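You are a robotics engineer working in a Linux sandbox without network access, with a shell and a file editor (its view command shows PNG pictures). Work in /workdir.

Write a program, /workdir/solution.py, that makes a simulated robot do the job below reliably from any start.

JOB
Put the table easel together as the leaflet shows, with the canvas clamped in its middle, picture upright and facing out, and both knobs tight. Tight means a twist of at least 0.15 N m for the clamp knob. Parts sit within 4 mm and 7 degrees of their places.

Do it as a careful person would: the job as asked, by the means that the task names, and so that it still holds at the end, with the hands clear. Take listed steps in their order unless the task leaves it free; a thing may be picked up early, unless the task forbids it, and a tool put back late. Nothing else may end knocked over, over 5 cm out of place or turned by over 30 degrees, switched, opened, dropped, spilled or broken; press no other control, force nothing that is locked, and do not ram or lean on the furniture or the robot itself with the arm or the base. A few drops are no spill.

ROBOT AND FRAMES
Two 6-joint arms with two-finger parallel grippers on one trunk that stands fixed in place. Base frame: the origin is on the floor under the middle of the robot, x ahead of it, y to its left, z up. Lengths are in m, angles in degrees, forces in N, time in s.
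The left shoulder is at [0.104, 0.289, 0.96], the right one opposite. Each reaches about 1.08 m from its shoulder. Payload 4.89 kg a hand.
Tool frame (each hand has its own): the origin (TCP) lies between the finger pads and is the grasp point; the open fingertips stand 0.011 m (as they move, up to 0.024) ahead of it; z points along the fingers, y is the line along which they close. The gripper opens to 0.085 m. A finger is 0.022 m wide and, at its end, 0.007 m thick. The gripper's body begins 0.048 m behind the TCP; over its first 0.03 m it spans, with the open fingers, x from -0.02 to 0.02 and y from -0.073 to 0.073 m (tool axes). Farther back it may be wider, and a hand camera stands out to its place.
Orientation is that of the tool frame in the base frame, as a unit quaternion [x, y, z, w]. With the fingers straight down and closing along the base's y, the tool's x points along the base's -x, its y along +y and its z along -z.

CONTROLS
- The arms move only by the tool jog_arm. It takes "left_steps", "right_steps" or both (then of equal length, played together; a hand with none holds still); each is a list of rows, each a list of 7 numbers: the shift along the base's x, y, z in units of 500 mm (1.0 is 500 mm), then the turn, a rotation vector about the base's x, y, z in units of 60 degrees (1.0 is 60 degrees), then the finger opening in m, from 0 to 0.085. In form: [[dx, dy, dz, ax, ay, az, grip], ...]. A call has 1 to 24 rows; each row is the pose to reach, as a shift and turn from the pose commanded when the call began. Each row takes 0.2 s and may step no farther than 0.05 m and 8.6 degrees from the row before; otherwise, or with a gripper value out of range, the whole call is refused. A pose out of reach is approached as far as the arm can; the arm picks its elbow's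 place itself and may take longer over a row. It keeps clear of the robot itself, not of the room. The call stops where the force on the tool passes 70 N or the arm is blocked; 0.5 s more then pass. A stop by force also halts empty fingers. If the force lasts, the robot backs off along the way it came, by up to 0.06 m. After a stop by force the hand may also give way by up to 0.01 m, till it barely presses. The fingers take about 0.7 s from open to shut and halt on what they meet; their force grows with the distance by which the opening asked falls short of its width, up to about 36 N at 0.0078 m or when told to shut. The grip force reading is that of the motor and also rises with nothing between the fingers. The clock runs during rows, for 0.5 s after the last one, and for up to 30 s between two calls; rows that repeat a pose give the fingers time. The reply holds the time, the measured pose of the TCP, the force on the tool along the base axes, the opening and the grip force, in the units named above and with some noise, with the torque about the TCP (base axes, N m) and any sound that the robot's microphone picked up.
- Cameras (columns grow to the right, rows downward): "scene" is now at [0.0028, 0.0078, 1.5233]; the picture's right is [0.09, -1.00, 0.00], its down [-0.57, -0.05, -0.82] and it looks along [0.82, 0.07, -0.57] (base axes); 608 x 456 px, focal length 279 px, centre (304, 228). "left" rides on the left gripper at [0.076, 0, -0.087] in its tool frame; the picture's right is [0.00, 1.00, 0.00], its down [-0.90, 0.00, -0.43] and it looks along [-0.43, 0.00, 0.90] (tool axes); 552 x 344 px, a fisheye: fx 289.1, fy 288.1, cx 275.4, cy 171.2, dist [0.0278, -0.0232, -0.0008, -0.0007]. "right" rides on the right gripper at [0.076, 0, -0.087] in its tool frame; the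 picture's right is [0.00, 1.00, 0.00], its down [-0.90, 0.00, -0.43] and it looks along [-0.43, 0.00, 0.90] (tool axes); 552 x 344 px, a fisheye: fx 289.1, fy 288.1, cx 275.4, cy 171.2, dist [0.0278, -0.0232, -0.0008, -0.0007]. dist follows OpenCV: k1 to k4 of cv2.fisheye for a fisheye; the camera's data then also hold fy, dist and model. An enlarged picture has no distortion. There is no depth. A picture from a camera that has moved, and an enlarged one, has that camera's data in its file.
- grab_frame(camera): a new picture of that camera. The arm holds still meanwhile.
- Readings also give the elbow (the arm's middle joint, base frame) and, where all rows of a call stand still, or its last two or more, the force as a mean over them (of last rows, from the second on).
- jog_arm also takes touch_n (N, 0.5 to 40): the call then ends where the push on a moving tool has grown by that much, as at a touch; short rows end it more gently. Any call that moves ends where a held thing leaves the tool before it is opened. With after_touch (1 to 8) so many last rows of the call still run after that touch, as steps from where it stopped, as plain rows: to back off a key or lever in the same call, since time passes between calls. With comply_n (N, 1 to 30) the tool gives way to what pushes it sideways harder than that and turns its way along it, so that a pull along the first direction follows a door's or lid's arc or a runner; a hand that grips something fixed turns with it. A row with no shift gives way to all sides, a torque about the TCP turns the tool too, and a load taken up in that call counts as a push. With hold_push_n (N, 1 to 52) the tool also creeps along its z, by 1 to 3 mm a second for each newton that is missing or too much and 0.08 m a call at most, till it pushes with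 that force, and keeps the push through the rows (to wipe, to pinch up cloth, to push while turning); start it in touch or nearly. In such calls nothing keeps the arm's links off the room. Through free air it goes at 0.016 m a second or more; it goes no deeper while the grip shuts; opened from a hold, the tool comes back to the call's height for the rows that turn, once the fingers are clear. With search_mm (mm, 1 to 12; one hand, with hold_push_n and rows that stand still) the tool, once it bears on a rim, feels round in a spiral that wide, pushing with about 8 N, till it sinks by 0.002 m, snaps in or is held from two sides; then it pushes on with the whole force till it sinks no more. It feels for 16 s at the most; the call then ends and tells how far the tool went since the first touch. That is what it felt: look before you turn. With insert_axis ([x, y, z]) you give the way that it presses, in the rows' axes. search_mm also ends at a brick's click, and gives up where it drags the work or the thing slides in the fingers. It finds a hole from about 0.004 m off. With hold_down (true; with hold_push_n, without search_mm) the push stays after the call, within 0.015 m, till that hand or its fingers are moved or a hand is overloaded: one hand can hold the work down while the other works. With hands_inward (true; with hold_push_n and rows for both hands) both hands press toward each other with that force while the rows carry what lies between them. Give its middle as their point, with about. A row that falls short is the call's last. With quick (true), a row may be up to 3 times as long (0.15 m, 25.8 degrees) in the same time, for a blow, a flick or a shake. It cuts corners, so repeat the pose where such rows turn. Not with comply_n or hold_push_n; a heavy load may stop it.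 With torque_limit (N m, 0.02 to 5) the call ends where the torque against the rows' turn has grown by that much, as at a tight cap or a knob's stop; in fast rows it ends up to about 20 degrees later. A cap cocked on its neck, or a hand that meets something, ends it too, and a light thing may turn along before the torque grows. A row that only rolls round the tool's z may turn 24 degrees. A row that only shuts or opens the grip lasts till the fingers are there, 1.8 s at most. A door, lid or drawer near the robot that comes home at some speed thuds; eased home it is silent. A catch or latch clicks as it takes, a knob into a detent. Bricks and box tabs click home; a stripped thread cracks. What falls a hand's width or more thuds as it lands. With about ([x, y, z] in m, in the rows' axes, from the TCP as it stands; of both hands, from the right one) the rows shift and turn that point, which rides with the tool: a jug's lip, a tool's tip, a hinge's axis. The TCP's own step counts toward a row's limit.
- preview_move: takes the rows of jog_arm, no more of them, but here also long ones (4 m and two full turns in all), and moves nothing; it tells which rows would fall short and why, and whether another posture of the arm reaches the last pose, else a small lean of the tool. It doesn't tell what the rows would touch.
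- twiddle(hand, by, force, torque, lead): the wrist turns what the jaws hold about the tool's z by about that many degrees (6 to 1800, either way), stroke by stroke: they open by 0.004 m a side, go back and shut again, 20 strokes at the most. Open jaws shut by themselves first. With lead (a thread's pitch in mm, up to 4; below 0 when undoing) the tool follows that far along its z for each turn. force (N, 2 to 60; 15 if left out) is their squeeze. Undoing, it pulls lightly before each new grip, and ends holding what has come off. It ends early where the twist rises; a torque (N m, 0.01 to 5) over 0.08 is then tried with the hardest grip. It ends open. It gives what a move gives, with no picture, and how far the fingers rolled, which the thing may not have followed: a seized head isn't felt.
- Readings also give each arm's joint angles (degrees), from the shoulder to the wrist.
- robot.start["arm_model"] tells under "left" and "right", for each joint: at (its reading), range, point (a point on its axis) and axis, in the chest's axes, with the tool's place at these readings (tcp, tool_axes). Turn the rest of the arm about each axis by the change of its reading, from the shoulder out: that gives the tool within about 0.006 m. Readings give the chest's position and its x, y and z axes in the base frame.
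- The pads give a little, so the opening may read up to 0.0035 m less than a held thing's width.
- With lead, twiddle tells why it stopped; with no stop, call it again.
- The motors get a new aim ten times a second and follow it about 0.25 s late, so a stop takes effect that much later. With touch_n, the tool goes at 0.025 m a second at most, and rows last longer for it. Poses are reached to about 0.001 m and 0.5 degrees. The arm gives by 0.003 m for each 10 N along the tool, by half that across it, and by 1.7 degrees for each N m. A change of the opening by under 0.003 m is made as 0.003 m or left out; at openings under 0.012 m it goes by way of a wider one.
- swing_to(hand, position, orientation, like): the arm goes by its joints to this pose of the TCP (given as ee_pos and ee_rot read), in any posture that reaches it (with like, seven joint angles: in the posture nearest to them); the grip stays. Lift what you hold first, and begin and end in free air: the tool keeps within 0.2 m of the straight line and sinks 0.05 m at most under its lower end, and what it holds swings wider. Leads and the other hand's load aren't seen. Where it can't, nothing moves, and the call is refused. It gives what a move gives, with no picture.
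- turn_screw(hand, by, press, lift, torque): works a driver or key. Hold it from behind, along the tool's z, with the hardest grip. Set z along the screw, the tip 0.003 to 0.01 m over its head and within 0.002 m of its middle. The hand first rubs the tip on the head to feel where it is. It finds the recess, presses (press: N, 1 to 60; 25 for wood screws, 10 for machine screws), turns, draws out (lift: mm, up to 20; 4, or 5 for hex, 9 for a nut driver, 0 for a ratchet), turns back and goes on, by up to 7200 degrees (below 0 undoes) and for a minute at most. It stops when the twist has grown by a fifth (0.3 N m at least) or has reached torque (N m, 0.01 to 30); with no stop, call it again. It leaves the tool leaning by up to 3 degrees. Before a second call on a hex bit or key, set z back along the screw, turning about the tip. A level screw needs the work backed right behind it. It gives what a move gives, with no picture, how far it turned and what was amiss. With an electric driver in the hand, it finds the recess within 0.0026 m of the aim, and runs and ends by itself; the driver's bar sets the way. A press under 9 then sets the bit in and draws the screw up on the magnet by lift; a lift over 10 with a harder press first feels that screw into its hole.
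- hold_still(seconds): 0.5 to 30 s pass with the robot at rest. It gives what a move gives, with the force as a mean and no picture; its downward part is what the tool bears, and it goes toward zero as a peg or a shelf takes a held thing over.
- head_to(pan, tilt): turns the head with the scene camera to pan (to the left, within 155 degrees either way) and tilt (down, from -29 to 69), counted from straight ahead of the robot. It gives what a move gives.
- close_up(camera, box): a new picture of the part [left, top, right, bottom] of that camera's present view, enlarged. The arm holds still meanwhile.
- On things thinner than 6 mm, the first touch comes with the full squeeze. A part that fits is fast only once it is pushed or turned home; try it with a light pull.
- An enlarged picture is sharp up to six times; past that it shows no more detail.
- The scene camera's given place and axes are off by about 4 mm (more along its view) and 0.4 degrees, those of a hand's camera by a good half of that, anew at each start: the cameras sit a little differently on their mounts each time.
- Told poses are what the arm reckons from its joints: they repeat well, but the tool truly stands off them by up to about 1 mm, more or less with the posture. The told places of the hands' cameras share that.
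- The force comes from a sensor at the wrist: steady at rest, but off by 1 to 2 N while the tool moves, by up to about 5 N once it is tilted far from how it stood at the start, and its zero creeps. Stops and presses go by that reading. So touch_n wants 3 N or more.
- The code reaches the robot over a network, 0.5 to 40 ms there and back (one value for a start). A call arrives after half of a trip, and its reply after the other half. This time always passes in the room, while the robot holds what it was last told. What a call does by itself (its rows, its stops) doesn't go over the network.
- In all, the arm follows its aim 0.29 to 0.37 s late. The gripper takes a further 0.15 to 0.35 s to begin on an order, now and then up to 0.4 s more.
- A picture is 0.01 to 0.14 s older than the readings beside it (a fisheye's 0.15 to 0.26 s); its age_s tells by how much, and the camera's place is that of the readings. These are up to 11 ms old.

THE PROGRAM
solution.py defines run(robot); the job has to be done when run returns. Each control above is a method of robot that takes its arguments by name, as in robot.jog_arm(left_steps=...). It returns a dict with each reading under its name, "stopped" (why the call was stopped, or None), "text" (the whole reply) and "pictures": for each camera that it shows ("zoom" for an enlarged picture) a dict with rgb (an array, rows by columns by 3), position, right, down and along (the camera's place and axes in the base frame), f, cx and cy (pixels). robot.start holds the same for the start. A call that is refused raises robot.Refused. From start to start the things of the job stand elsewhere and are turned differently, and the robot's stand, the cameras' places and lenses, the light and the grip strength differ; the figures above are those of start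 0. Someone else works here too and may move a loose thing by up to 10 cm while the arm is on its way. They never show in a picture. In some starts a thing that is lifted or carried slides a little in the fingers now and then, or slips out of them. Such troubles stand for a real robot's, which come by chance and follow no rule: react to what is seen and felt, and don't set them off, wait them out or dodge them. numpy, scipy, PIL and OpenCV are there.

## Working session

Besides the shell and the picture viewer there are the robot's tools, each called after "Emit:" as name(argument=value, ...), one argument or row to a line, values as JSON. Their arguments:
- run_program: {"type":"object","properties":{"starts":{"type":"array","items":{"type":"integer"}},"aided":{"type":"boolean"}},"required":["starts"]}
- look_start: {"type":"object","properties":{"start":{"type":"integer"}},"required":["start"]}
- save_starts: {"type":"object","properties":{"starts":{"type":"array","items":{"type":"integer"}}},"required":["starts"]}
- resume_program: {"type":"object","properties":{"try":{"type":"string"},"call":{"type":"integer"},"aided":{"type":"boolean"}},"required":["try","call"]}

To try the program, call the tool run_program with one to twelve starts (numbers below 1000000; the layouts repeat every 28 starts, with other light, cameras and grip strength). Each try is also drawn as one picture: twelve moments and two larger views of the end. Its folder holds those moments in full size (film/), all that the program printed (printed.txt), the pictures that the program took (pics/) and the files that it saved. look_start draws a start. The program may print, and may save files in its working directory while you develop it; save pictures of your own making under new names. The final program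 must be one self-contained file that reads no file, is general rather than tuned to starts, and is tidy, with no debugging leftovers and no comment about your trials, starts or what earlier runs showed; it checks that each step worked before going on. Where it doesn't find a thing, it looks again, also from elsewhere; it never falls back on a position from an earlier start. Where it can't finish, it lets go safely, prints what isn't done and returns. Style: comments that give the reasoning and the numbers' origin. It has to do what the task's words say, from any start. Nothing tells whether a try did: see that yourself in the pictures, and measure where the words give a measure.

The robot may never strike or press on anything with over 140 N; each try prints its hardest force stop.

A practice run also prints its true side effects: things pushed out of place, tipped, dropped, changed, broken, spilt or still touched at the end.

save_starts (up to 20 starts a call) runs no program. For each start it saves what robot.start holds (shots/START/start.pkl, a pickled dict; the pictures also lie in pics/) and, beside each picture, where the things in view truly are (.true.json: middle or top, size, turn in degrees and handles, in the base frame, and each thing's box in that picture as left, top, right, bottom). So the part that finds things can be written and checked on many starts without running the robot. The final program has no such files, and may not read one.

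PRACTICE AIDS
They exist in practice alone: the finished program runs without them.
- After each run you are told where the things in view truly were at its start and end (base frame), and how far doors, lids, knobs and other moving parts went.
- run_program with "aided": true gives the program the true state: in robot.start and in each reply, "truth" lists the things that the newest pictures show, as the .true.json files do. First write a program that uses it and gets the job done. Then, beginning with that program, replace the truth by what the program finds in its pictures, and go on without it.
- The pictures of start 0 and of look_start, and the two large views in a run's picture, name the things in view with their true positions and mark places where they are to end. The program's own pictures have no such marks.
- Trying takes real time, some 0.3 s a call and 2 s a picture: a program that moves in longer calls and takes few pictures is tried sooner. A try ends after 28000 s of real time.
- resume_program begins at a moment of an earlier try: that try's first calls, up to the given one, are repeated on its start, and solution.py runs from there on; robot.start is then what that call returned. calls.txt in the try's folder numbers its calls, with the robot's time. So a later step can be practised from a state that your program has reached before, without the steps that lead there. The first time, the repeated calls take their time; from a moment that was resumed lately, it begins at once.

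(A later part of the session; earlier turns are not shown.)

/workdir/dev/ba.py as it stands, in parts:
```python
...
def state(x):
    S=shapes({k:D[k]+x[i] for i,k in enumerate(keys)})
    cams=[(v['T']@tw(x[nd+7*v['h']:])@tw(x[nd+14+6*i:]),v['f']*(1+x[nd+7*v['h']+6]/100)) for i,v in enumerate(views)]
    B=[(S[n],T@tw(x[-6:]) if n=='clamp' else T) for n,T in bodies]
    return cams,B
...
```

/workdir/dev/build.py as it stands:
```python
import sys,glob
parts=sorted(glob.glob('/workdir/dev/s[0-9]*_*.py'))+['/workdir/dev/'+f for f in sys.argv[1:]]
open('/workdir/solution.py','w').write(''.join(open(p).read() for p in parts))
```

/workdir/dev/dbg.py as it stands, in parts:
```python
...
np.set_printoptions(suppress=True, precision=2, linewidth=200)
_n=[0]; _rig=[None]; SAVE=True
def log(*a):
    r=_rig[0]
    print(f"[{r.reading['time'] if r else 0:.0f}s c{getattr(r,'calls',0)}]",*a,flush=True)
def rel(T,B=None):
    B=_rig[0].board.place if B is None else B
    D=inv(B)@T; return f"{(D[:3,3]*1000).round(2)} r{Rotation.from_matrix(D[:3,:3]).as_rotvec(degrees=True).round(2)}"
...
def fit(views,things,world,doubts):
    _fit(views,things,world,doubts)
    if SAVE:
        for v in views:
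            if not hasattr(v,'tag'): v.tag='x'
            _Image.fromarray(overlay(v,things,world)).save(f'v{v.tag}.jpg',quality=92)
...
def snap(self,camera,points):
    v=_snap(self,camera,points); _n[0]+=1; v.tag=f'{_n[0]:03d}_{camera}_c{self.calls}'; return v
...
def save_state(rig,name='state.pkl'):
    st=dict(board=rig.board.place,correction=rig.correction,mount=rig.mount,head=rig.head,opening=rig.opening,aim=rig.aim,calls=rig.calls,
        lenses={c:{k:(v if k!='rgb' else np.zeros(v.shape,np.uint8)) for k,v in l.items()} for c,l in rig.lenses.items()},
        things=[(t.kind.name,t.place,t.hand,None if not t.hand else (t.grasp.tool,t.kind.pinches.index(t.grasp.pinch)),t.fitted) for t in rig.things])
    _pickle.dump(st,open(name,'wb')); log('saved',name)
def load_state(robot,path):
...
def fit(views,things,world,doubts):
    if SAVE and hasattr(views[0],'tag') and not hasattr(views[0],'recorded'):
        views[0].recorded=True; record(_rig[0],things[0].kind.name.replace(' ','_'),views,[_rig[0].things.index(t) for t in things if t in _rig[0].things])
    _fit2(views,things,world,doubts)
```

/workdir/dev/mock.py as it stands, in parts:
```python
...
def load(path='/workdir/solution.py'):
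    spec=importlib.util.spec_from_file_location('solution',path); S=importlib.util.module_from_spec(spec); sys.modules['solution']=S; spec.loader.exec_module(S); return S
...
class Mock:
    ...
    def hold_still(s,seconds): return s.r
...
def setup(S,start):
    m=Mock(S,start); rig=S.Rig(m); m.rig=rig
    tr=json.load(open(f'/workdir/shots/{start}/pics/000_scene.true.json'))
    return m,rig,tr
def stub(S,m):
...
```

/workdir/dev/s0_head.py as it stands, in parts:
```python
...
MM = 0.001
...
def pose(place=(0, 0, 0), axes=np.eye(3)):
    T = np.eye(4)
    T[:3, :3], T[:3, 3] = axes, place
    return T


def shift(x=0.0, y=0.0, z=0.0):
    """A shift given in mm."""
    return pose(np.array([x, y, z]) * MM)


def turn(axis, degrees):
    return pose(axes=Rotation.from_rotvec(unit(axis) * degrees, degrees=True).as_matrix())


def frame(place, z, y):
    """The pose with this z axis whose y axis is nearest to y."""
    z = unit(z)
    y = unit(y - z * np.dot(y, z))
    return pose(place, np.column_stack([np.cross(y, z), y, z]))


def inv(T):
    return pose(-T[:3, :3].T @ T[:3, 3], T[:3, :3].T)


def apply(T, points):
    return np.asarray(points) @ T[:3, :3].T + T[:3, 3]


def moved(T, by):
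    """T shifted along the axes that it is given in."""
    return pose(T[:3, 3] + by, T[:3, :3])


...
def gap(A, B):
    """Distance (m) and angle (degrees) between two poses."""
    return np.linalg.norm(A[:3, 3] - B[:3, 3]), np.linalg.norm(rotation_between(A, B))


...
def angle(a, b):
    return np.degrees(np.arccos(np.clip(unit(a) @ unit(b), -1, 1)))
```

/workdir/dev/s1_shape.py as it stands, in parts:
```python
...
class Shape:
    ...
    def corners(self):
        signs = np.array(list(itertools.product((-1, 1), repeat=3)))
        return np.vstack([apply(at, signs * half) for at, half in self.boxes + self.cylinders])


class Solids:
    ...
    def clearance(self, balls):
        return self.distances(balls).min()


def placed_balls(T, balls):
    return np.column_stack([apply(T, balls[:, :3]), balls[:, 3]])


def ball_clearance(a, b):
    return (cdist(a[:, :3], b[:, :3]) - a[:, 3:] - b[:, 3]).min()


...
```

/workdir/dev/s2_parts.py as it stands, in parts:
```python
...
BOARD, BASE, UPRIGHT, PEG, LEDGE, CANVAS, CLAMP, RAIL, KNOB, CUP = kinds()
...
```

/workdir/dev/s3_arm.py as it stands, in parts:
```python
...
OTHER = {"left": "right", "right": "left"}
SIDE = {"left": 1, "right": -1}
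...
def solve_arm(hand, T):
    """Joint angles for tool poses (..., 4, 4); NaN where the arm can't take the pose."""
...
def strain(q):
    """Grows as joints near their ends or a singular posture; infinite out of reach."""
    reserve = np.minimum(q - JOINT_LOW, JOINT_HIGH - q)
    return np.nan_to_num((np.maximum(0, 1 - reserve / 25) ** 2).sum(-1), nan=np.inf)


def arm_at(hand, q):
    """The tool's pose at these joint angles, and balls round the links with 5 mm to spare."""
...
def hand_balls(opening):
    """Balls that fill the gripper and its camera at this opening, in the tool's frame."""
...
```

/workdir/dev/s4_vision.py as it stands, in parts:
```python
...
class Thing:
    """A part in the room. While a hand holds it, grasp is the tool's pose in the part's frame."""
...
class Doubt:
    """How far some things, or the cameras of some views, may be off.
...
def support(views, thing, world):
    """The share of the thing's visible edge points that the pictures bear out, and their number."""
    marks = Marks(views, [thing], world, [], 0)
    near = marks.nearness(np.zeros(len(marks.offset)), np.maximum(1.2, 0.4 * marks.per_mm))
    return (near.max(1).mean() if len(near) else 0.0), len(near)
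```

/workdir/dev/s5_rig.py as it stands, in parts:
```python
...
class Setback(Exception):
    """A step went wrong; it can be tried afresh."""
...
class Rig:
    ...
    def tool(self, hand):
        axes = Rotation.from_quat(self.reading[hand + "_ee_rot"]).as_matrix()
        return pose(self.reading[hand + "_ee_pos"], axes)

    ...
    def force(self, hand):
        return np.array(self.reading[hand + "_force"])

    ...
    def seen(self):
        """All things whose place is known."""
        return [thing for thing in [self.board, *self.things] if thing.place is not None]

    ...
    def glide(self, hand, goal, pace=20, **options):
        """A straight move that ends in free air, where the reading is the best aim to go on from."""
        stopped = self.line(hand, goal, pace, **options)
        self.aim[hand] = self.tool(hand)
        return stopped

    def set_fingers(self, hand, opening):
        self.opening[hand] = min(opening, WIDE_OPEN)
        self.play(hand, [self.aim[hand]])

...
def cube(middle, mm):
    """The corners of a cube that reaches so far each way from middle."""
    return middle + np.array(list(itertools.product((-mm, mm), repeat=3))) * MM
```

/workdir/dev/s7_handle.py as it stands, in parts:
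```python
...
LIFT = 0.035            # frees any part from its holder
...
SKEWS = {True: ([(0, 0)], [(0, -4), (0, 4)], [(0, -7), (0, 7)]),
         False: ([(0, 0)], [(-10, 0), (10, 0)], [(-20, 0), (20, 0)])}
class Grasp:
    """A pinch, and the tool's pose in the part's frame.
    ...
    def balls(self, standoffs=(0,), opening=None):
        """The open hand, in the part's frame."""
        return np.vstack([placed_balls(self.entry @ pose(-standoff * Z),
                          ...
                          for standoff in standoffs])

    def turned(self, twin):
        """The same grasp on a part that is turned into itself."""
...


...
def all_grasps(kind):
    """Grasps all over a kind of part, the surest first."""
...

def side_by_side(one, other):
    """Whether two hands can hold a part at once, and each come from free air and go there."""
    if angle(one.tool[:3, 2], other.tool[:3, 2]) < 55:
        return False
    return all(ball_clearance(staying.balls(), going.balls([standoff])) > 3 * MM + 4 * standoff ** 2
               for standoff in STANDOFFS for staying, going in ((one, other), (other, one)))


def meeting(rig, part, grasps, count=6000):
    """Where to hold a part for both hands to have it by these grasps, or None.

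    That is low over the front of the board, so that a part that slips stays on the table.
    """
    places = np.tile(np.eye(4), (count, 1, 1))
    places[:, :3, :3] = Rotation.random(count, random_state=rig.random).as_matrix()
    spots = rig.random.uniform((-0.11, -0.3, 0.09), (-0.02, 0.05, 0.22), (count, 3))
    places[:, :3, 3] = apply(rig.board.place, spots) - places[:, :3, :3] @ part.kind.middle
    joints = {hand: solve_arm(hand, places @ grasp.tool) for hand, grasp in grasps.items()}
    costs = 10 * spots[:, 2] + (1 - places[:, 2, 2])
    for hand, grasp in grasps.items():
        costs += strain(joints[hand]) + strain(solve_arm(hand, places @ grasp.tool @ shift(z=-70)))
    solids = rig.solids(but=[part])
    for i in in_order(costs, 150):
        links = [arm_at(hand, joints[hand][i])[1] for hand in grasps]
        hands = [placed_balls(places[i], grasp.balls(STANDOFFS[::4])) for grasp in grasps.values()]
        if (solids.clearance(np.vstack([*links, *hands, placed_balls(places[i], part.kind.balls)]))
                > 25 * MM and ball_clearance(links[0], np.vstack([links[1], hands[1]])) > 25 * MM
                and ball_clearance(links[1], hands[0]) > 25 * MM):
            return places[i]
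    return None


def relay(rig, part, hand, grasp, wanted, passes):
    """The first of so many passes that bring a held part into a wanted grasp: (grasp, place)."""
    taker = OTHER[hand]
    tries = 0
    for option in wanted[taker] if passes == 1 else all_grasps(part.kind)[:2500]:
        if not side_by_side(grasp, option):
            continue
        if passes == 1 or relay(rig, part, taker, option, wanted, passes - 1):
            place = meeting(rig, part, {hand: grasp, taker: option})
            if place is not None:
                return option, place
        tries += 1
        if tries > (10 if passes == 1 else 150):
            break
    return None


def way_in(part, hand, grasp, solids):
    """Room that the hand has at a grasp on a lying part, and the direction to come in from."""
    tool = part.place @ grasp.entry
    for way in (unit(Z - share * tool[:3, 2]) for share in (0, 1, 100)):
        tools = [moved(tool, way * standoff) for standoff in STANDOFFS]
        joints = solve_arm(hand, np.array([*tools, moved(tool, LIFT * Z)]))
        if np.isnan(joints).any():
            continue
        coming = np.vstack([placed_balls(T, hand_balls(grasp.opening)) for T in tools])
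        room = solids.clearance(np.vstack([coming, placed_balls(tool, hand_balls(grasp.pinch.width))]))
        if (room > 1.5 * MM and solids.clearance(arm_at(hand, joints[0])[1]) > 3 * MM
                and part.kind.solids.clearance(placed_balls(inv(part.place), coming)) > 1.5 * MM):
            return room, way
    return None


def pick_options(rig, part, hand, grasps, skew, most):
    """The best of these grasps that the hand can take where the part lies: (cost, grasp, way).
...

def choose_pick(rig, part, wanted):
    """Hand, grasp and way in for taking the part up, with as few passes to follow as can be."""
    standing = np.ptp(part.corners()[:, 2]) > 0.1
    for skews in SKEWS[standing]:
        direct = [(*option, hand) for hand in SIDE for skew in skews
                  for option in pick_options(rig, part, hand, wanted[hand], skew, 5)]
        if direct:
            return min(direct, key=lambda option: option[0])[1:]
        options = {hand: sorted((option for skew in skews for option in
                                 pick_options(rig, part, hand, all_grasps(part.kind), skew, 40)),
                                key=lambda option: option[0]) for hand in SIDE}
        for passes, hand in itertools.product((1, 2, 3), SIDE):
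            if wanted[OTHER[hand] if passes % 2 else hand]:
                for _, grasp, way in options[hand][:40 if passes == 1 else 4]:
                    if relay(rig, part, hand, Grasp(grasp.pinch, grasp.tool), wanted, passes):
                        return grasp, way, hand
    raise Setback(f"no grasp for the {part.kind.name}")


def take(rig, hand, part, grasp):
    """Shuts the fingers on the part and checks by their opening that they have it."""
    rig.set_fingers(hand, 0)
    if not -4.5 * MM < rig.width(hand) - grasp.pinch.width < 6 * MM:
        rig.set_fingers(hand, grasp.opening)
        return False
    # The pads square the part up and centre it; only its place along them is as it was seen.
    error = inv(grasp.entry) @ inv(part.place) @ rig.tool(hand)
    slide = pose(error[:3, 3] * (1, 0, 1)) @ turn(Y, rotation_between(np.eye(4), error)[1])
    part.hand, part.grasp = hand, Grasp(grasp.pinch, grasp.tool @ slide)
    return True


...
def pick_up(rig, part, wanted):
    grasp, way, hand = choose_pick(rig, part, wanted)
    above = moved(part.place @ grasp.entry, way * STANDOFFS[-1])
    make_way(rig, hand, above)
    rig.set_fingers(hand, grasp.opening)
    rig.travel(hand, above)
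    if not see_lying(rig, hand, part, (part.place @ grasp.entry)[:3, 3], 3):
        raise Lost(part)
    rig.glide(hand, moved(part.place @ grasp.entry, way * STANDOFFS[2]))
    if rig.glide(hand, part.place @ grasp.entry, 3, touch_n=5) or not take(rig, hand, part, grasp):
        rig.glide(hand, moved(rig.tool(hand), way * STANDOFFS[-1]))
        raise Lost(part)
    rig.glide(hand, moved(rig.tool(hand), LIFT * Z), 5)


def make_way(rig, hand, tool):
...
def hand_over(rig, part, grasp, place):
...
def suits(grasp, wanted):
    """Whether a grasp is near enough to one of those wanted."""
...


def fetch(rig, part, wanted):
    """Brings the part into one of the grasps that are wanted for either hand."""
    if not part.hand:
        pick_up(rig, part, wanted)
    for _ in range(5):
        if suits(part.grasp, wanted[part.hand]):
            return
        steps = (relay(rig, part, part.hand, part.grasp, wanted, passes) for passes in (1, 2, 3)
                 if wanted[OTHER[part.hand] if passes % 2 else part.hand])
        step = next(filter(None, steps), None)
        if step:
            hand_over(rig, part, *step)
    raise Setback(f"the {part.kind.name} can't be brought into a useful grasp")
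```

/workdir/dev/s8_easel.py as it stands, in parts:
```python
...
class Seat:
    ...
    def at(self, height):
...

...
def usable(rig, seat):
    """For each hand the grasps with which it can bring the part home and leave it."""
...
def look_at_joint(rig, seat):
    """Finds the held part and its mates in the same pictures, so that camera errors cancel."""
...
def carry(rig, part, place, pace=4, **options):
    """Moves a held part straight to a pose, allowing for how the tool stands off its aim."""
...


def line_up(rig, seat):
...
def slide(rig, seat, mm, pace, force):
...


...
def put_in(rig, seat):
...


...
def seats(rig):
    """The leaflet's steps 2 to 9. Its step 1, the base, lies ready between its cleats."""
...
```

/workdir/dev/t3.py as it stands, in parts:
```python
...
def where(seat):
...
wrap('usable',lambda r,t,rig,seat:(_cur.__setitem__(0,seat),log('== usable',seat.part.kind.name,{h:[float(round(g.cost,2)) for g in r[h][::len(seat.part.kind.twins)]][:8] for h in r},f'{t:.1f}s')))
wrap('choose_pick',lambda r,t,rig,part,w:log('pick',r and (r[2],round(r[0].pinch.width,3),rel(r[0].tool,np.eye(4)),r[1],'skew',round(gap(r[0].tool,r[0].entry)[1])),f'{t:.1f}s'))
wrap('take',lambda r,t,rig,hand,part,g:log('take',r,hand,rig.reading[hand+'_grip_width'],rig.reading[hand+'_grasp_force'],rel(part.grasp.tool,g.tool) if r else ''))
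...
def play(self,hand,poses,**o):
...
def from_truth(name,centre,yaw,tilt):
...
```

View /workdir/pics/m.png

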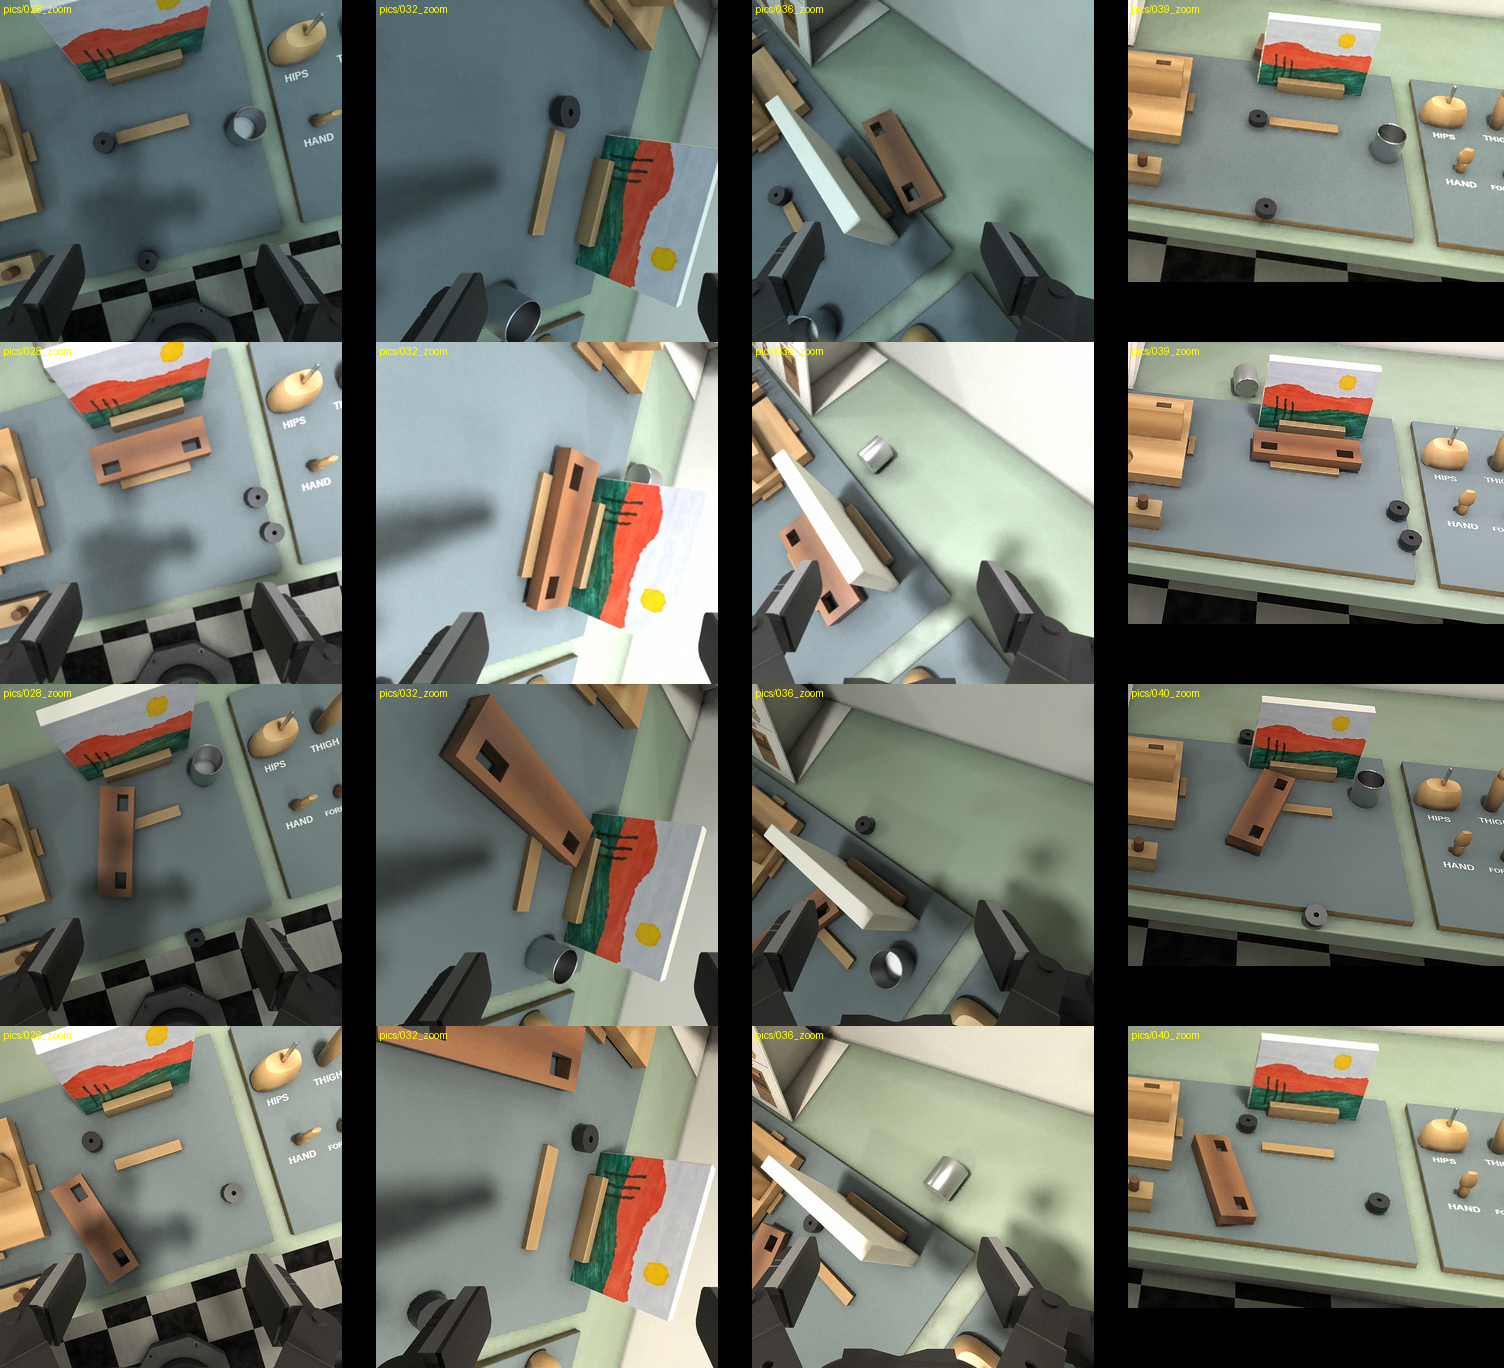

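```bash
cd /workdir/dev; python3 - <<'E'
def sub(f,a,b,n=1):
    s=open(f).read(); assert a in s,(f,a); open(f,'w').write(s.replace(a,b,n))
sub('dbg.py','''    print(f"[{r.reading['time'] if r else 0:.0f}s c{getattr(r,'calls',0)}]",*a,flush=True)''',
'''    line=f"[{r.reading['time'] if r else 0:.0f}s c{getattr(r,'calls',0)}] "+' '.join(map(str,a))
    if TOFILE: open('log.txt','a').write(line+'\\n')
    else: print(line,flush=True)''')
sub('dbg.py',"SAVE=True","SAVE=True; TOFILE=__name__!='solution'")
E
cat > pr.sh <<'E'
#!/bin/bash
# print a run's log: pr.sh RUNPREFIX [width]
for d in /workdir/runs/$1*; do echo $d
sed 's/np.float64//g; s/  */ /g; s/\[ /[/g; s/stopped in row/row/; s/: the force on the tool changed by as much as was asked.*/ touch/' $d/log.txt | cut -c1-${2:-200}; done
E
cat > t4.py <<'E'
def ft(rig,hand,R):
    return f"F{rig.force(hand)@R} T{np.round(np.array(rig.reading[hand+'_ft_torque'])@R,3).tolist()} w{rig.reading[hand+'_grip_width']}"
def yaw_range(rig,hand,axis,tool,opening):
    solids=rig.solids(but=[t for t in rig.things if t.kind is KNOB and t.place is not None and gap(t.place,axis)[0]<0.04])
    ok={}
    for a in range(-120,121,5):
        Ts=np.array([axis@turn(Z,a)@shift(z=h)@tool for h in (0,15,25)]); q=solve_arm(hand,Ts)
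        ok[a]=(not np.isnan(q).any()) and strain(q).max()<1.0 and solids.clearance(placed_balls(Ts[0],hand_balls(opening)))>0.5*MM and solids.clearance(arm_at(hand,q[0])[1])>10*MM
    return [a for a in ok if ok[a]]
def run(robot):
    t=_time.time(); rig=load_state(robot,'/workdir/runs/006_start18/state.pkl')
    rig.things+=[from_truth(*x) for x in [('canvas clamp',[0.85,-0.125,0.75],-138,9),('clamp knob',[0.823,-0.232,0.75],-15,0),('clamp knob',[0.96,-0.046,0.75],-110,0),('rinsing cup',[0.769,-0.291,0.763],63,0)]]
    for i,seat in enumerate(seats(rig)):
        if seat.part.kind is KNOB: break
        if seat.part.kind in (UPRIGHT,RAIL): put_in(rig,seat); save_state(rig,f'state{i}.pkl')
    part=seat.part
    for g in seat.grasps:
        for roll in (0,180): log('range',roll,yaw_range(rig,'left',seat.at(0),g.tool@turn(Z,roll),0.036))
    g=seat.grasps[0]; rng=yaw_range(rig,'left',seat.at(0),g.tool,0.036); lo,hi=rng[0],rng[-1]
    seat.grasps=[g.turned(turn(Z,hi))]
    w=usable(rig, seat); w['right']=[]; w['left']=[x for x in w['left'] if x.tool[2,0]>0]
    fetch(rig, part, w)
    line_up(rig, seat); save_state(rig,f'over{i}.pkl')
    hand=part.hand; R=seat.at(0)[:3,:3]
    carry(rig,part,seat.at(17),2)
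    for k in range(3): rig.reading=rig.robot.hold_still(seconds=1); log('rest',ft(rig,hand,R))
    for k in range(3): rig.play(hand,[rig.aim[hand]]*4); log('rows',ft(rig,hand,R))
    for k in range(9):
        if slide(rig,seat,2,0.5,3): break
    look_at_joint(rig,seat)
    axis=seat.at(0)
    def spin(deg,dz=0,pace=8,**o):
        n=int(np.ceil(abs(deg)/pace)); A=rig.aim[hand]
        return rig.play(hand,[axis@turn(Z,deg*k/n)@shift(z=dz*k/n)@inv(axis)@A for k in [*range(1,n+1),n,n,n]],**o)
    def peek():
        pts=cube(apply(axis,(0,0,0.012)),30); views=[rig.snap(c,pts) for c in (OTHER[hand],hand)]
        fit(views,[part,*seat.mates],rig.seen(),[Doubt(views[:1],1,.1),Doubt(views[1:],1,.1),Doubt([part],(1,1,2),(1,1,.01),part.place)])
        log('peek',rel(part.place,axis),[np.round(support([v],part,rig.seen()),2) for v in views])
    span=hi-lo
    for k in range(4):
        spin(-span/4,-span/4/360,4); log('spin',where(seat))
    look_at_joint(rig,seat)
    part.hand=None; rig.set_fingers(hand,0.036); log('open',ft(rig,hand,R)); peek()
    tight=False
    for s in range(70):
        h=max(0,(inv(axis)@part.place)[2,3]/MM)
        now=np.degrees(np.arctan2(*(inv(axis)@rig.aim[hand])[1::-1,2]))
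        rig.play(hand,[axis@turn(Z,a)@shift(z=h)@g.tool for a in [*np.linspace(now,hi,int(abs(hi-now)/8)+2)[1:],hi,hi]])
        a=ft(rig,hand,R); rig.set_fingers(hand,0); b=ft(rig,hand,R)
        st=spin(-span,-span/360,8 if s%2 else 5,torque_limit=0.15); log('stroke',s,a,'|',b,'|',ft(rig,hand,R),rel(rig.tool(hand)@inv(g.tool),axis))
        if st and h<1.5: tight=True; break
        rig.set_fingers(hand,0.036)
        if s<4 or s%3==0 or h<2.5: peek()
    if tight:
        for k in range(14):
            rig.reading=rig.robot.hold_still(seconds=1); log('tight',k,ft(rig,hand,R),rel(rig.tool(hand)@inv(g.tool),axis))
            spin(-2,0,1)
    rig.set_fingers(hand,0.036); log('open',ft(rig,hand,R)); peek()
    log(rig.spent,_time.time()-t,_time.process_time())
E
python3 build.py dbg.py t3.py t4.py; python3 - <<'E'
import sys; sys.path.insert(0,'/workdir/dev')
from mock import *
S=load(); S.SAVE=False; L=json.load(open('/workdir/dev/layouts.json'))
for start in (18,13,0,9):
    m,rig,_=setup(S,start); B=S.pose((*L[str(start)]['board'],.742)); rig.board.place=B; rig.things=[S.Thing(k,B@at) for k,at in S.PRESENTED]
    rig.things+=[S.Thing(k,B@s) for k,s in((S.CLAMP,S.shift(-30,-230,7)),(S.KNOB,S.shift(-120,-150)),(S.KNOB,S.shift(140,-170)),(S.CUP,S.shift(-120,-380)))]
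    for seat in S.seats(rig):
        if seat.part.kind is S.KNOB:
            for g in seat.grasps:
                print(start,[(lambda r:(r[0],r[-1],len(r)) if r else None)(S.yaw_range(rig,h,seat.at(0),g.tool@S.turn(S.Z,roll),0.036)) for h in S.SIDE for roll in (0,180)], g.tool[2,0].round(2))
        seat.part.place=seat.place()
E
```

```text
[0s c0] == usable canvas {'left': [], 'right': [1.45, 1.45]} 0.0s
[0s c0] == usable canvas {'left': [0.53, 0.53, 0.63, 0.63, 0.74, 0.74, 0.75, 0.75], 'right': [0.84, 0.84, 0.93, 0.93]} 0.1s
18 [(-65, 25, 19), (-70, 25, 11), (-5, 65, 15), (50, 60, 3)] -0.97
18 [(-60, 10, 15), (-60, 10, 10), (15, 40, 6), None] -0.82
18 [None, None, None, None] -0.64
18 [(-75, 40, 24), (-75, 40, 15), None, None] -0.97
18 [(-65, 30, 20), (-65, 30, 15), None, None] -0.82
18 [(-40, 5, 10), (-40, -25, 4), None, None] -0.64
[0s c0] == usable canvas {'left': [], 'right': []} 0.0s
[0s c0] == usable canvas {'left': [], 'right': []} 0.0s
[0s c0] == usable canvas {'left': [0.25, 0.25, 0.27, 0.27, 0.33, 0.33, 0.33, 0.33], 'right': []} 0.1s
13 [(-65, 40, 22), (-70, 40, 15), (30, 35, 2), None] -0.97
13 [(-65, 30, 20), (-65, 30, 15), None, None] -0.82
13 [(-40, 5, 10), (-40, -25, 4), None, None] -0.64
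13 [(-75, 55, 27), (-75, 55, 19), None, None] -0.97
13 [(-65, 45, 23), (-65, 45, 19), None, None] -0.82
13 [(-45, 25, 15), (-45, 25, 11), None, None] -0.64
[0s c0] == usable canvas {'left': [0.0, 0.0, 0.0, 0.0, 0.13, 0.13, 0.2, 0.2], 'right': [0.01, 0.01, 0.21, 0.21, 0.44, 0.44, 0.54, 0.54]} 0.1s
0 [(-65, 60, 26), (-70, 60, 19), (-10, 85, 20), (-10, 85, 11)] -0.97
0 [(-90, 55, 30), (-90, 55, 25), (0, 70, 15), (0, 70, 10)] -0.82
0 [(-80, 45, 26), (-80, 45, 23), None, None] -0.64
0 [(-85, 65, 31), (-85, 70, 24), (20, 60, 9), None] -0.97
0 [(-85, 70, 32), (-85, 70, 28), None, None] -0.82
0 [(-80, 60, 29), (-80, 60, 25), None, None] -0.64
[0s c0] == usable canvas {'left': [0.0, 0.0, 0.0, 0.0, 0.2, 0.2, 0.2, 0.2], 'right': [0.01, 0.01, 0.01, 0.01, 0.2, 0.2, 0.21, 0.21]} 0.2s
9 [(-65, 50, 24), (-70, 50, 17), (-35, 90, 26), (-35, 90, 18)] -0.97
9 [(-90, 40, 27), (-90, 40, 23), (-25, 85, 23), (-25, 85, 18)] -0.82
9 [(-75, 30, 22), (-75, 30, 18), (-5, 65, 15), (-5, 65, 11)] -0.64
9 [(-90, 60, 31), (-90, 60, 23), (-10, 65, 16), (-10, 70, 9)] -0.97
9 [(-90, 55, 30), (-90, 55, 25), (5, 70, 14), (5, 70, 9)] -0.82
9 [(-80, 50, 27), (-80, 50, 24), None, None] -0.64
```

```bash
cd /workdir/dev; sed -i "s/if x.tool\[2,0\]>0\]/if x.tool[2,0]<0]/" t4.py; python3 build.py dbg.py t3.py t4.py
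```

```text
(no output)
```

Emit:
resume_program(
  try="006_start18",
  call=25,
)

```text
start 18: the program crashed; ended at 346 s after 139 calls; force stops 0; side effects: none; picture: runs/015_start18/film.png
truly, at the start (base frame, m): easel upright middle [0.885, 0.306, 0.757], turned -90.0 degrees; ledge peg middle [0.765, 0.151, 0.768], turned -90.0 degrees; easel upright middle [0.885, 0.246, 0.757], turned -90.0 degrees; ledge peg middle [0.765, 0.051, 0.768], turned -90.0 degrees; easel ledge middle [0.855, 0.377, 0.753], turned 0.0 degrees; painted canvas middle [0.995, -0.179, 0.807], turned -90.0 degrees; canvas clamp middle [0.85, -0.125, 0.75], turned -138.0 degrees; easel top rail middle [0.855, 0.466, 0.748], turned 0.0 degrees; rinsing cup middle [0.769, -0.291, 0.763], turned 63.0 degrees; clamp knob middle [0.96, -0.046, 0.75], turned -110.0 degrees; clamp knob middle [0.823, -0.232, 0.75], turned -15.0 degrees; manikin hand middle [0.855, -0.384, 0.764], turned -90.0 degrees; manikin waist middle [0.773, -0.479, 0.751], turned -90.0 degrees; manikin forearm middle [0.855, -0.449, 0.77], turned -90.0 degrees
truly, at the end (base frame, m): easel upright middle [0.958, 0.156, 0.916], turned -90.0 degrees; ledge peg middle [0.765, 0.151, 0.768], turned -90.0 degrees; easel upright middle [0.957, 0.046, 0.916], turned -90.0 degrees; ledge peg middle [0.765, 0.051, 0.768], turned -90.0 degrees; easel ledge middle [0.855, 0.377, 0.753], turned 0.0 degrees; painted canvas middle [0.995, -0.179, 0.807], turned -90.0 degrees; canvas clamp middle [0.85, -0.125, 0.75], turned -138.0 degrees; easel top rail middle [0.981, 0.1, 1.044], turned -90.0 degrees; rinsing cup middle [0.769, -0.291, 0.763], turned 63.0 degrees; clamp knob middle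 [0.96, -0.046, 0.75], turned -110.0 degrees; clamp knob middle [0.823, -0.232, 0.75], turned -15.0 degrees; easel base middle [0.922, 0.101, 0.776], turned -90.0 degrees; easel parts board middle [0.885, 0.101, 0.75], turned -90.0 degrees; easel leaflet middle [1.158, 0.298, 0.863], turned -91.0 degrees
Traceback (most recent call last):
  File "solution.py", line 1697, in run
    fetch(rig, part, w)
    ~~~~~^^^^^^^^^^^^^^
  File "solution.py", line 1330, in fetch
    pick_up(rig, part, wanted)
    ~~~~~~~^^^^^^^^^^^^^^^^^^^
  File "solution.py", line 1255, in pick_up
    grasp, way, hand = choose_pick(rig, part, wanted)
                       ~~~~~~~~~~~^^^^^^^^^^^^^^^^^^^
  File "solution.py", line 1650, in g
    t=_time.process_time(); r=f(*a,**k); after(r,_time.process_time()-t,*a); return r
                              ~^^^^^^^^
  File "solution.py", line 1223, in choose_pick
    raise Setback(f"no grasp for the {part.kind.name}")
<run_path>.Setback: no grasp for the knob
```

```bash
cd /workdir/dev; ./pr.sh 015 220 | tail -n +25
```

```text
[142s c72] STOP jog_arm row 9 (left hand) touch
[144s c72] slide [-0.1 -0.18 39.73] r[-0.15 -0.26 -0.18] F[-2.32 0.7 -0.1 ] T[0.03 -0.03 -0.18]
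[144s c73] STOP jog_arm row 4 (left hand): it sank and bears again, or is held from two sides; the commanded pose is now the measured one
[149s c73] feel [2.34 -0.24 0.91] r[-0.07 -1.59 -0.1 ] F[-2.17 0.5 0.23] T[0.04 -0.06 -0.17] ["left joints allow a turn about the tool's z of: [180.0, -170.0]", 'the left tool went since the first touch: [-0.0066, -0.000
[149s c74] STOP jog_arm row 6 (left hand) touch
[151s c74] slide [2.37 -0.24 0.91] r[-0.07 -1.66 -0.1 ] F[-1.41 0.4 1.07] T[0.03 -0.12 -0.17]
[154s c76] saved state1.pkl
[154s c76] == usable canvas {'left': [0.0, 0.0, 0.2, 0.2, 0.37, 0.74], 'right': []} 0.1s
[154s c76] == usable top rail {'left': [0.0, 0.0], 'right': []} 0.0s
[154s c76] pick ('left', (0.022), '[-0. -0. 26.17] r[-127.28 -127.28 -0. ]', array([0., 0., 1.]), 'skew', 0) 2.0s
[167s c81] see_lying True [-30.04 364.24 0.13] r[0.16 0.13 90. ]
[173s c84] take True left 0.022 39.8 [-0.02 0. -0.57] r[-0. 0.21 -0. ]
[192s c93] see_held 0.88 [(0.95, 188.0), (0.83, 283.0)] grasp [0.58 -0.11 27.29] r[-126.84 -127.27 -0.43]
[200s c96] take True right 0.012 39.9 [-0.12 0. 0.43] r[0. 0.09 0. ]
[204s c98] handed to right [-77.36 -194.65 94.95] r[-32.77 -13.32 -51.32]
[228s c108] see_held 0.96 [(0.97, 130.0), (0.95, 174.0)] grasp [-0. -37.83 6.32] r[-0.31 -127.17 -127.04]
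[236s c111] take True left 0.022 39.7 [0.04 0. -0.64] r[-0. -0.16 -0. ]
[240s c113] handed to left [-74.41 -150.96 224.9 ] r[-30.66 153.84 -29.98]
[267s c127] see_held 0.91 [(0.9, 152.0), (0.92, 189.0)] grasp [0.14 10.57 0.41] r[47.21 -46.89 81.2 ]
[274s c130] take True right 0.012 39.7 [0.02 0. -0.96] r[0. -0.32 0. ]
[278s c132] handed to right [-102.28 -101.18 159.78] r[-36.61 133.13 -14.3 ]
[299s c141] see_held 0.81 [(0.84, 323.0), (0.76, 176.0)] grasp [-0.32 -40.51 5.7 ] r[0.48 126.64 126.73]
[307s c144] take True left 0.012 39.7 [-0.15 0. 1.04] r[0. 0.38 0. ]
[310s c146] handed to left [-67.97 -147.46 100.72] r[-12.85 24.64 -36.78]
[325s c153] carry [0.74 0.17 35.91] r[-0.06 -0.37 0.14] F[-2.3 0.5 -0.2] T[0.03 -0.01 -0.2 ]
[331s c157] see_held 0.94 [(0.93, 217.0), (0.95, 187.0), (0.94, 92.0)] grasp [-17.03 -0.42 6.45] r[68.9 70.02 69.93]
[331s c157] joint [-2.28 0.61 35.62] r[-0.16 -0.96 -0.06] F[-1.83 0.19 -0.54] T[0.03 -0.05 -0.17] ['[-0.11 -54.86 -40.07] r[0.15 0.49 -0.64]', '[-0.19 54.91 -39.86] r[-0.05 0.67 -0.7 ]']
[333s c158] carry [0.05 0.1 35.23] r[0.16 0.19 0.08] F[-1.93 0.59 -0.56] T[0.04 -0.06 -0.21]
[334s c159] carry [0.2 -0.11 28.95] r[0.16 0.19 0.08] F[-2.11 0.18 -0.7 ] T[0.03 -0.08 -0.15]
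[338s c160] slide [0.02 -0.23 21.18] r[0.16 0.19 0.08] F[-1.89 0.59 -0.25] T[0.03 -0.04 -0.21]
[340s c161] slide [0.43 -0.07 4.17] r[0.16 0.19 0.08] F[-1.66 0.29 -0.41] T[0.03 -0.05 -0.17]
[340s c162] STOP jog_arm row 11 (left hand) touch
[342s c162] slide [0.01 -0.18 0.24] r[-0.01 -0.21 0.12] F[-1.85 0.19 1.18] T[0.03 -0.03 -0.16]
[346s c164] saved state7.pkl
[346s c164] range 0 [-70, -65, -60, -55, -50, -45, -40, -35, -30, -25, -20, -15, -10, -5, 0, 5, 10, 15, 20, 25]
[346s c164] range 180 [-70, -65, -60, -55, -50, -45, -40, 5, 10, 15, 20, 25]
[346s c164] range 0 [-55, -50, -45, -40, -35, -30, -25, -20, -15, -10, -5, 0, 5, 10]
[346s c164] range 180 [-55, -50, -45, -40, -35, -30, 0, 5, 10]
[346s c164] range 0 []
[346s c164] range 180 []
[346s c164] == usable knob {'left': [], 'right': [0.15]} 0.0s
```

```bash
cd /workdir/dev; ./pr.sh 015 200 | sed -n 2,25p; python3 - <<'E'
def sub(f,a,b,n=1):
    s=open(f).read(); assert a in s,(f,a); open(f,'w').write(s.replace(a,b,n))
def cut(f,a,b,new):
    s=open(f).read(); i=s.index(a); j=s.index(b,i) if b else len(s); open(f,'w').write(s[:i]+new+s[j:])
f='s7_handle.py'
cut(f,'def side_by_side','def meeting','''def side_by_side(one, other, room):
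    """Whether two hands can hold a part at once, and each come from free air and go there."""
    if angle(one.tool[:3, 2], other.tool[:3, 2]) < 55:
        return False
    return all(ball_clearance(staying.balls(), going.balls([standoff])) > room + 4 * standoff ** 2
               for standoff in STANDOFFS for staying, going in ((one, other), (other, one)))


''')
cut(f,'def relay','def way_in','''def relay(rig, part, hand, grasp, wanted, count):
    """So many passes, each a (grasp, place), that bring a held part into a wanted grasp; or None."""
    taker, tries = OTHER[hand], 0
    if not wanted[taker if count % 2 else hand]:
        return None
    room = min(6 * MM, 0.1 * np.ptp(part.kind.corners, axis=0).max())
    for option in wanted[taker] if count == 1 else all_grasps(part.kind)[:2500]:
        if not side_by_side(grasp, option, room):
            continue
        later = [] if count == 1 else relay(rig, part, taker, option, wanted, count - 1)
        if later is not None:
            place = meeting(rig, part, {hand: grasp, taker: option})
            if place is not None:
                return [(option, place), *later]
        tries += 1
        if tries > (10 if count == 1 else 150):
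            break
    return None


''')
cut(f,'def choose_pick','def take(','''def choose_pick(rig, part, wanted):
    """Grasp, way in and hand for taking the part up, and the fewest passes that are to follow."""
    standing = np.ptp(part.corners()[:, 2]) > 0.1
    for skews in SKEWS[standing]:
        direct = [(*option, hand) for hand in SIDE for skew in skews
                  for option in pick_options(rig, part, hand, wanted[hand], skew, 5)]
        if direct:
            return *min(direct, key=lambda option: option[0])[1:], []
        options = {hand: sorted((option for skew in skews for option in
                                 pick_options(rig, part, hand, all_grasps(part.kind), skew, 40)),
                                key=lambda option: option[0]) for hand in SIDE}
        for count, hand in itertools.product((1, 2, 3), SIDE):
            for _, grasp, way in options[hand][:40 if count == 1 else 4]:
                passes = relay(rig, part, hand, Grasp(grasp.pinch, grasp.tool), wanted, count)
                if passes:
                    return grasp, way, hand, passes
    raise Setback(f"no grasp for the {part.kind.name}")


''')
sub(f,'grasp, way, hand = choose_pick(rig, part, wanted)','grasp, way, hand, passes = choose_pick(rig, part, wanted)')
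sub(f,'''    rig.glide(hand, moved(rig.tool(hand), LIFT * Z), 5)
''','''    rig.glide(hand, moved(rig.tool(hand), LIFT * Z), 5)
    return passes
''')
cut(f,'def fetch',None,'''def fetch(rig, part, wanted):
    """Brings the part into one of the grasps that are wanted for either hand."""
    passes = [] if part.hand else pick_up(rig, part, wanted)
    for _ in range(6):
        if suits(part.grasp, wanted[part.hand]):
            return
        if not (passes and side_by_side(part.grasp, passes[0][0], MM)):
            plans = (relay(rig, part, part.hand, part.grasp, wanted, count) for count in (1, 2, 3))
            passes = next(filter(None, plans), None)
        if passes:
            hand_over(rig, part, *passes.pop(0))
    raise Setback(f"the {part.kind.name} can't be brought into a useful grasp")


''')
sub('t4.py','''    seat.grasps=[g.turned(turn(Z,hi))]
    w=usable(rig, seat); w['right']=[]; w['left']=[x for x in w['left'] if x.tool[2,0]<0]
''','''    for hi in range(hi,lo,-5):
        seat.grasps=[g.turned(turn(Z,hi))]
        w=usable(rig, seat); w['right']=[]; w['left']=[x for x in w['left'] if x.tool[2,0]<0]
        if w['left']: break
''')
sub('t3.py',"'skew',round(gap(r[0].tool,r[0].entry)[1]))","'skew',round(gap(r[0].tool,r[0].entry)[1]),'passes',len(r[3]))")
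E
python3 build.py dbg.py t3.py t4.py; cat > q6.py <<'E'
from mock import *
S=load(); S.SAVE=False
m,rig0,_=setup(S,18); stub(S,m)
st=pickle.load(open('/workdir/runs/015_start18/state7.pkl','rb'))
for hand in S.SIDE: rig0.glide(hand, S.frame((0.47, S.SIDE[hand] * 0.5, 1.08), -S.Z, S.Y), 42)
m.start={**m.start,**m.r}
ls=S.load_state
def load_state(robot,path):
    rig=ls(robot,path); rig.aim={h:rig.tool(h) for h in S.SIDE}; m.rig=rig; return rig
S.load_state=load_state
S.run(m)
E
python3 q6.py 2>&1 | grep -v -e slide -e carry -e see_held -e joint| cut -c1-200 | head -50
```

```text
[50s c25] == usable upright {'left': [0.3, 0.5, 1.36], 'right': [0.3, 0.5, 1.09, 1.12]} 0.0s
[50s c25] pick ('left', (0.022), '[-14.66 0. 118.93] r[0. 105. 0.]', array([0., 0., 1.]), 'skew', 0) 0.0s
[56s c28] see_lying True [-149.55 144.16 17.54] r[0.03 90.27 0.04]
[62s c31] take True left 0.022 39.5 [-0.24 0. 0.22] r[0. 0.3 0. ]
[75s c37] carry [0.02 0.77 52.85] r[0.26 0.08 0.15] F[-1.92 0.2 -0.64] T[0.03 -0.09 -0.12]
[81s c41] see_held 0.95 [(0.92, 126.0), (0.98, 102.0), (0.0, 0.0)] grasp [-16.18 -0.55 117.68] r[0.06 105.76 -0.45]
[81s c41] joint [2.8 2.07 54.22] r[0.53 -0.39 0.42] F[-1.51 0.7 -0.67] T[0. -0.09 -0.2 ] []
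[83s c42] carry [-0.23 -0.33 53.3 ] r[0.01 0.02 -0.36] F[-1.59 0.4 -0.79] T[0.02 -0.11 -0.15]
[85s c43] carry [-0.27 -0.19 43.05] r[-0.04 0.12 0.21] F[-2.06 0.6 -0.97] T[0. -0.14 -0.18]
[88s c44] slide [-0.38 -0.24 35.01] r[-0.12 0.12 0.29] F[-2.1 0.3 -0.77] T[0.04 -0.14 -0.13]
[91s c45] slide [-0.09 -0.25 3.79] r[-0.04 0.12 0.21] F[-1.38 0.5 -0.24] T[0.03 -0.02 -0.14]
[91s c46] STOP jog_arm row 11 (left hand) touch
[94s c46] slide [-0.15 -0.05 1.42] r[0.04 -0.23 0.28] F[-1.63 0.2 0.63] T[0.02 -0.13 -0.14]
[97s c48] saved state0.pkl
[97s c48] == usable upright {'left': [0.3, 0.5], 'right': []} 0.0s
[97s c48] pick ('left', (0.022), '[-14.66 0. 118.93] r[0. 105. 0.]', array([0., 0., 1.]), 'skew', 0) 0.0s
[113s c56] see_lying True [-148.93 204.19 17.62] r[0.04 90.25 0.06]
[119s c59] take True left 0.022 39.4 [-0.19 0. 0.15] r[0. -0.02 0. ]
[132s c65] carry [-0.33 -0.22 53.29] r[0. 0.24 -0.08] F[-1.84 0.6 -0.53] T[-0. -0.09 -0.17]
[138s c69] see_held 0.96 [(0.96, 178.0), (0.96, 102.0), (0.88, 2.0)] grasp [-16.12 -0.31 118.93] r[0.19 105.22 -0.17]
[138s c69] joint [1.62 -0. 53.45] r[0.02 -0. 0.14] F[-1.67 0.3 -0.9 ] T[0.02 -0.11 -0.14] []
[140s c70] carry [-0.17 -0.4 52.63] r[0.02 -0. 0.14] F[-1.3 0.3 -1.24] T[0.01 -0.15 -0.14]
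[142s c71] carry [1.25 -0.17 43.21] r[-0.24 -0.42 -0.26] F[-1.59 0.3 -0.79] T[0.03 -0.1 -0.15]
[142s c72] STOP jog_arm row 9 (left hand) touch
[5s c25] == usable upright {'left': [0.3, 0.5, 1.36], 'right': [0.3, 0.5, 1.09, 1.12]} 0.0s
[5s c25] pick ('left', np.float64(0.022), '[-14.66   0.   118.93] r[  0. 105.   0.]', array([0., 0., 1.]), 'skew', 0, 'passes', 0) 0.0s
[10s c27] see_lying True [-150.  145.   15.] r[-0. 90.  0.]
[14s c30] take True left 0.0218 0.1 [-0.  0. -0.] r[0. 0. 0.]
[44s c44] saved state0.pkl
[44s c44] == usable upright {'left': [0.3, 0.5], 'right': []} 0.0s
[44s c44] pick ('left', np.float64(0.022), '[-14.66   0.   118.93] r[  0. 105.   0.]', array([0., 0., 1.]), 'skew', 0, 'passes', 0) 0.0s
[56s c51] see_lying True [-150.  205.   15.] r[-0. 90.  0.]
[61s c54] take True left 0.0218 0.1 [-0.  0. -0.] r[0. 0. 0.]
[89s c68] saved state1.pkl
[89s c68] == usable canvas {'left': [0.0, 0.0, 0.2, 0.2, 0.37, 0.74], 'right': []} 0.1s
[89s c68] == usable top rail {'left': [0.0, 0.0], 'right': []} 0.0s
[89s c68] pick ('left', np.float64(0.022), '[-0.   -0.   26.17] r[-127.28 -127.28   -0.  ]', array([0., 0., 1.]), 'skew', 0, 'passes', 2) 2.2s
[99s c72] see_lying True [-30. 365.   0.] r[ 0.  0. 90.]
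[103s c75] take True left 0.021999999999999967 0.1 [ 0.  0. -0.] r[-0.  0.  0.]
[122s c83] take True right 0.012000000000000033 0.0 [-0.  0. -0.] r[0. 0. 0.]
[125s c85] handed to right [-34.57  20.64  89.86] r[-34.59 -10.04  -1.6 ]
[143s c92] take True left 0.012000000000000033 0.1 [0. 0. 0.] r[ 0. -0.  0.]
[146s c94] handed to left [-49.25 -68.27  86.57] r[-15.55  31.26 -32.68]
[176s c109] saved state7.pkl
[176s c109] range 0 [-75, -70, -65, -60, -55, -50, -45, -40, -35, -30, -25, -20, -15, -10, -5, 0, 5, 10, 15, 20, 25]
[176s c109] range 180 [-70, -65, -60, -55, -50, -45, 5, 10, 15, 20, 25]
[176s c109] range 0 [-60, -55, -50, -45, -40, -35, -30, -25, -20, -15, -10, -5, 0, 5, 10]
[176s c109] range 180 [-60, -55, -50, -45, -40, -35, -30, 0, 5, 10]
[176s c109] range 0 []
[176s c109] range 180 []
[176s c109] == usable knob {'left': [1.07, 1.29], 'right': [0.15]} 0.0s
[176s c109] pick ('right', 0.028, '[-0.   -0.   29.82] r[-142.8  -109.58   -0.  ]', array([0., 0., 1.]), 'skew', 0, 'passes', 3) 2.2s
[186s c113] see_lying True [ -61.98 -333.39   -0.49] r[-0.03  0.09 75.01]
[190s c116] take True right 0.027600000000000003 0.0 [-0. -0.  0.] r[ 0. -0.  0.]
[213s c125] take True left 0.016 0.1 [0. 0. 0.] r[ 0. -0.  0.]
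[216s c127] handed to left [ -59.2  -268.81   88.85] r[   7.69   28.15 -116.98]
[240s c138] take True right 0.027600000000000003 0.0 [0. 0. 0.] r[0. 0. 0.]
[243s c140] handed to right [ -97.31 -149.77   98.98] r[-120.95   53.76  -89.86]
[263s c148] take True left 0.027600000000000003 0.1 [ 0. -0.  0.] r[0. 0. 0.]
[266s c150] handed to left [-112.44  -79.35  106.26] r[-99.23 -69.65 -72.46]
[288s c159] saved over8.pkl
[289s c161] rest F[0. 0. 0.] T[0.0, 0.0, 0.0] w0.027600000000000003
[289s c162] rest F[0. 0. 0.] T[0.0, 0.0, 0.0] w0.027600000000000003
[289s c163] rest F[0. 0. 0.] T[0.0, 0.0, 0.0] w0.027600000000000003
[291s c164] rows F[0. 0. 0.] T[0.0, 0.0, 0.0] w0.027600000000000003
[292s c165] rows F[0. 0. 0.] T[0.0, 0.0, 0.0] w0.027600000000000003
[293s c166] rows F[0. 0. 0.] T[0.0, 0.0, 0.0] w0.027600000000000003
[312s c176] spin [ 0.   -0.   -0.07] r[  0.  -0. -25.] F[0. 0. 0.] T[0. 0. 0.]
[315s c177] spin [ 0.   -0.   -0.14] r[  0.  -0. -50.] F[0. 0. 0.] T[0. 0. 0.]
[317s c178] spin [ 0.   -0.   -0.21] r[  0.  -0. -75.] F[0. 0. 0.] T[0. 0. 0.]
[320s c179] spin [-0.   -0.   -0.28] r[   0.   -0. -100.] F[0. 0. 0.] T[0. 0. 0.]
[320s c180] open F[0. 0. 0.] T[0.0, 0.0, 0.0] w0.036
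[320s c180] peek [-0.   -0.   -0.28] r[   0.   -0. -100.] [array([  1., 100.]), array([  1., 100.])]
[330s c183] stroke 0 F[0. 0. 0.] T[0.0, 0.0, 0.0] w0.036 | F[0. 0. 0.] T[0.0, 0.0, 0.0] w0.027600000000000003 | F[0. 0. 0.] T[0.0, 0.0, 0.0] w0.027600000000000003 [-0.   -0.   -0.28] r[  0.  -0. -75.]
```

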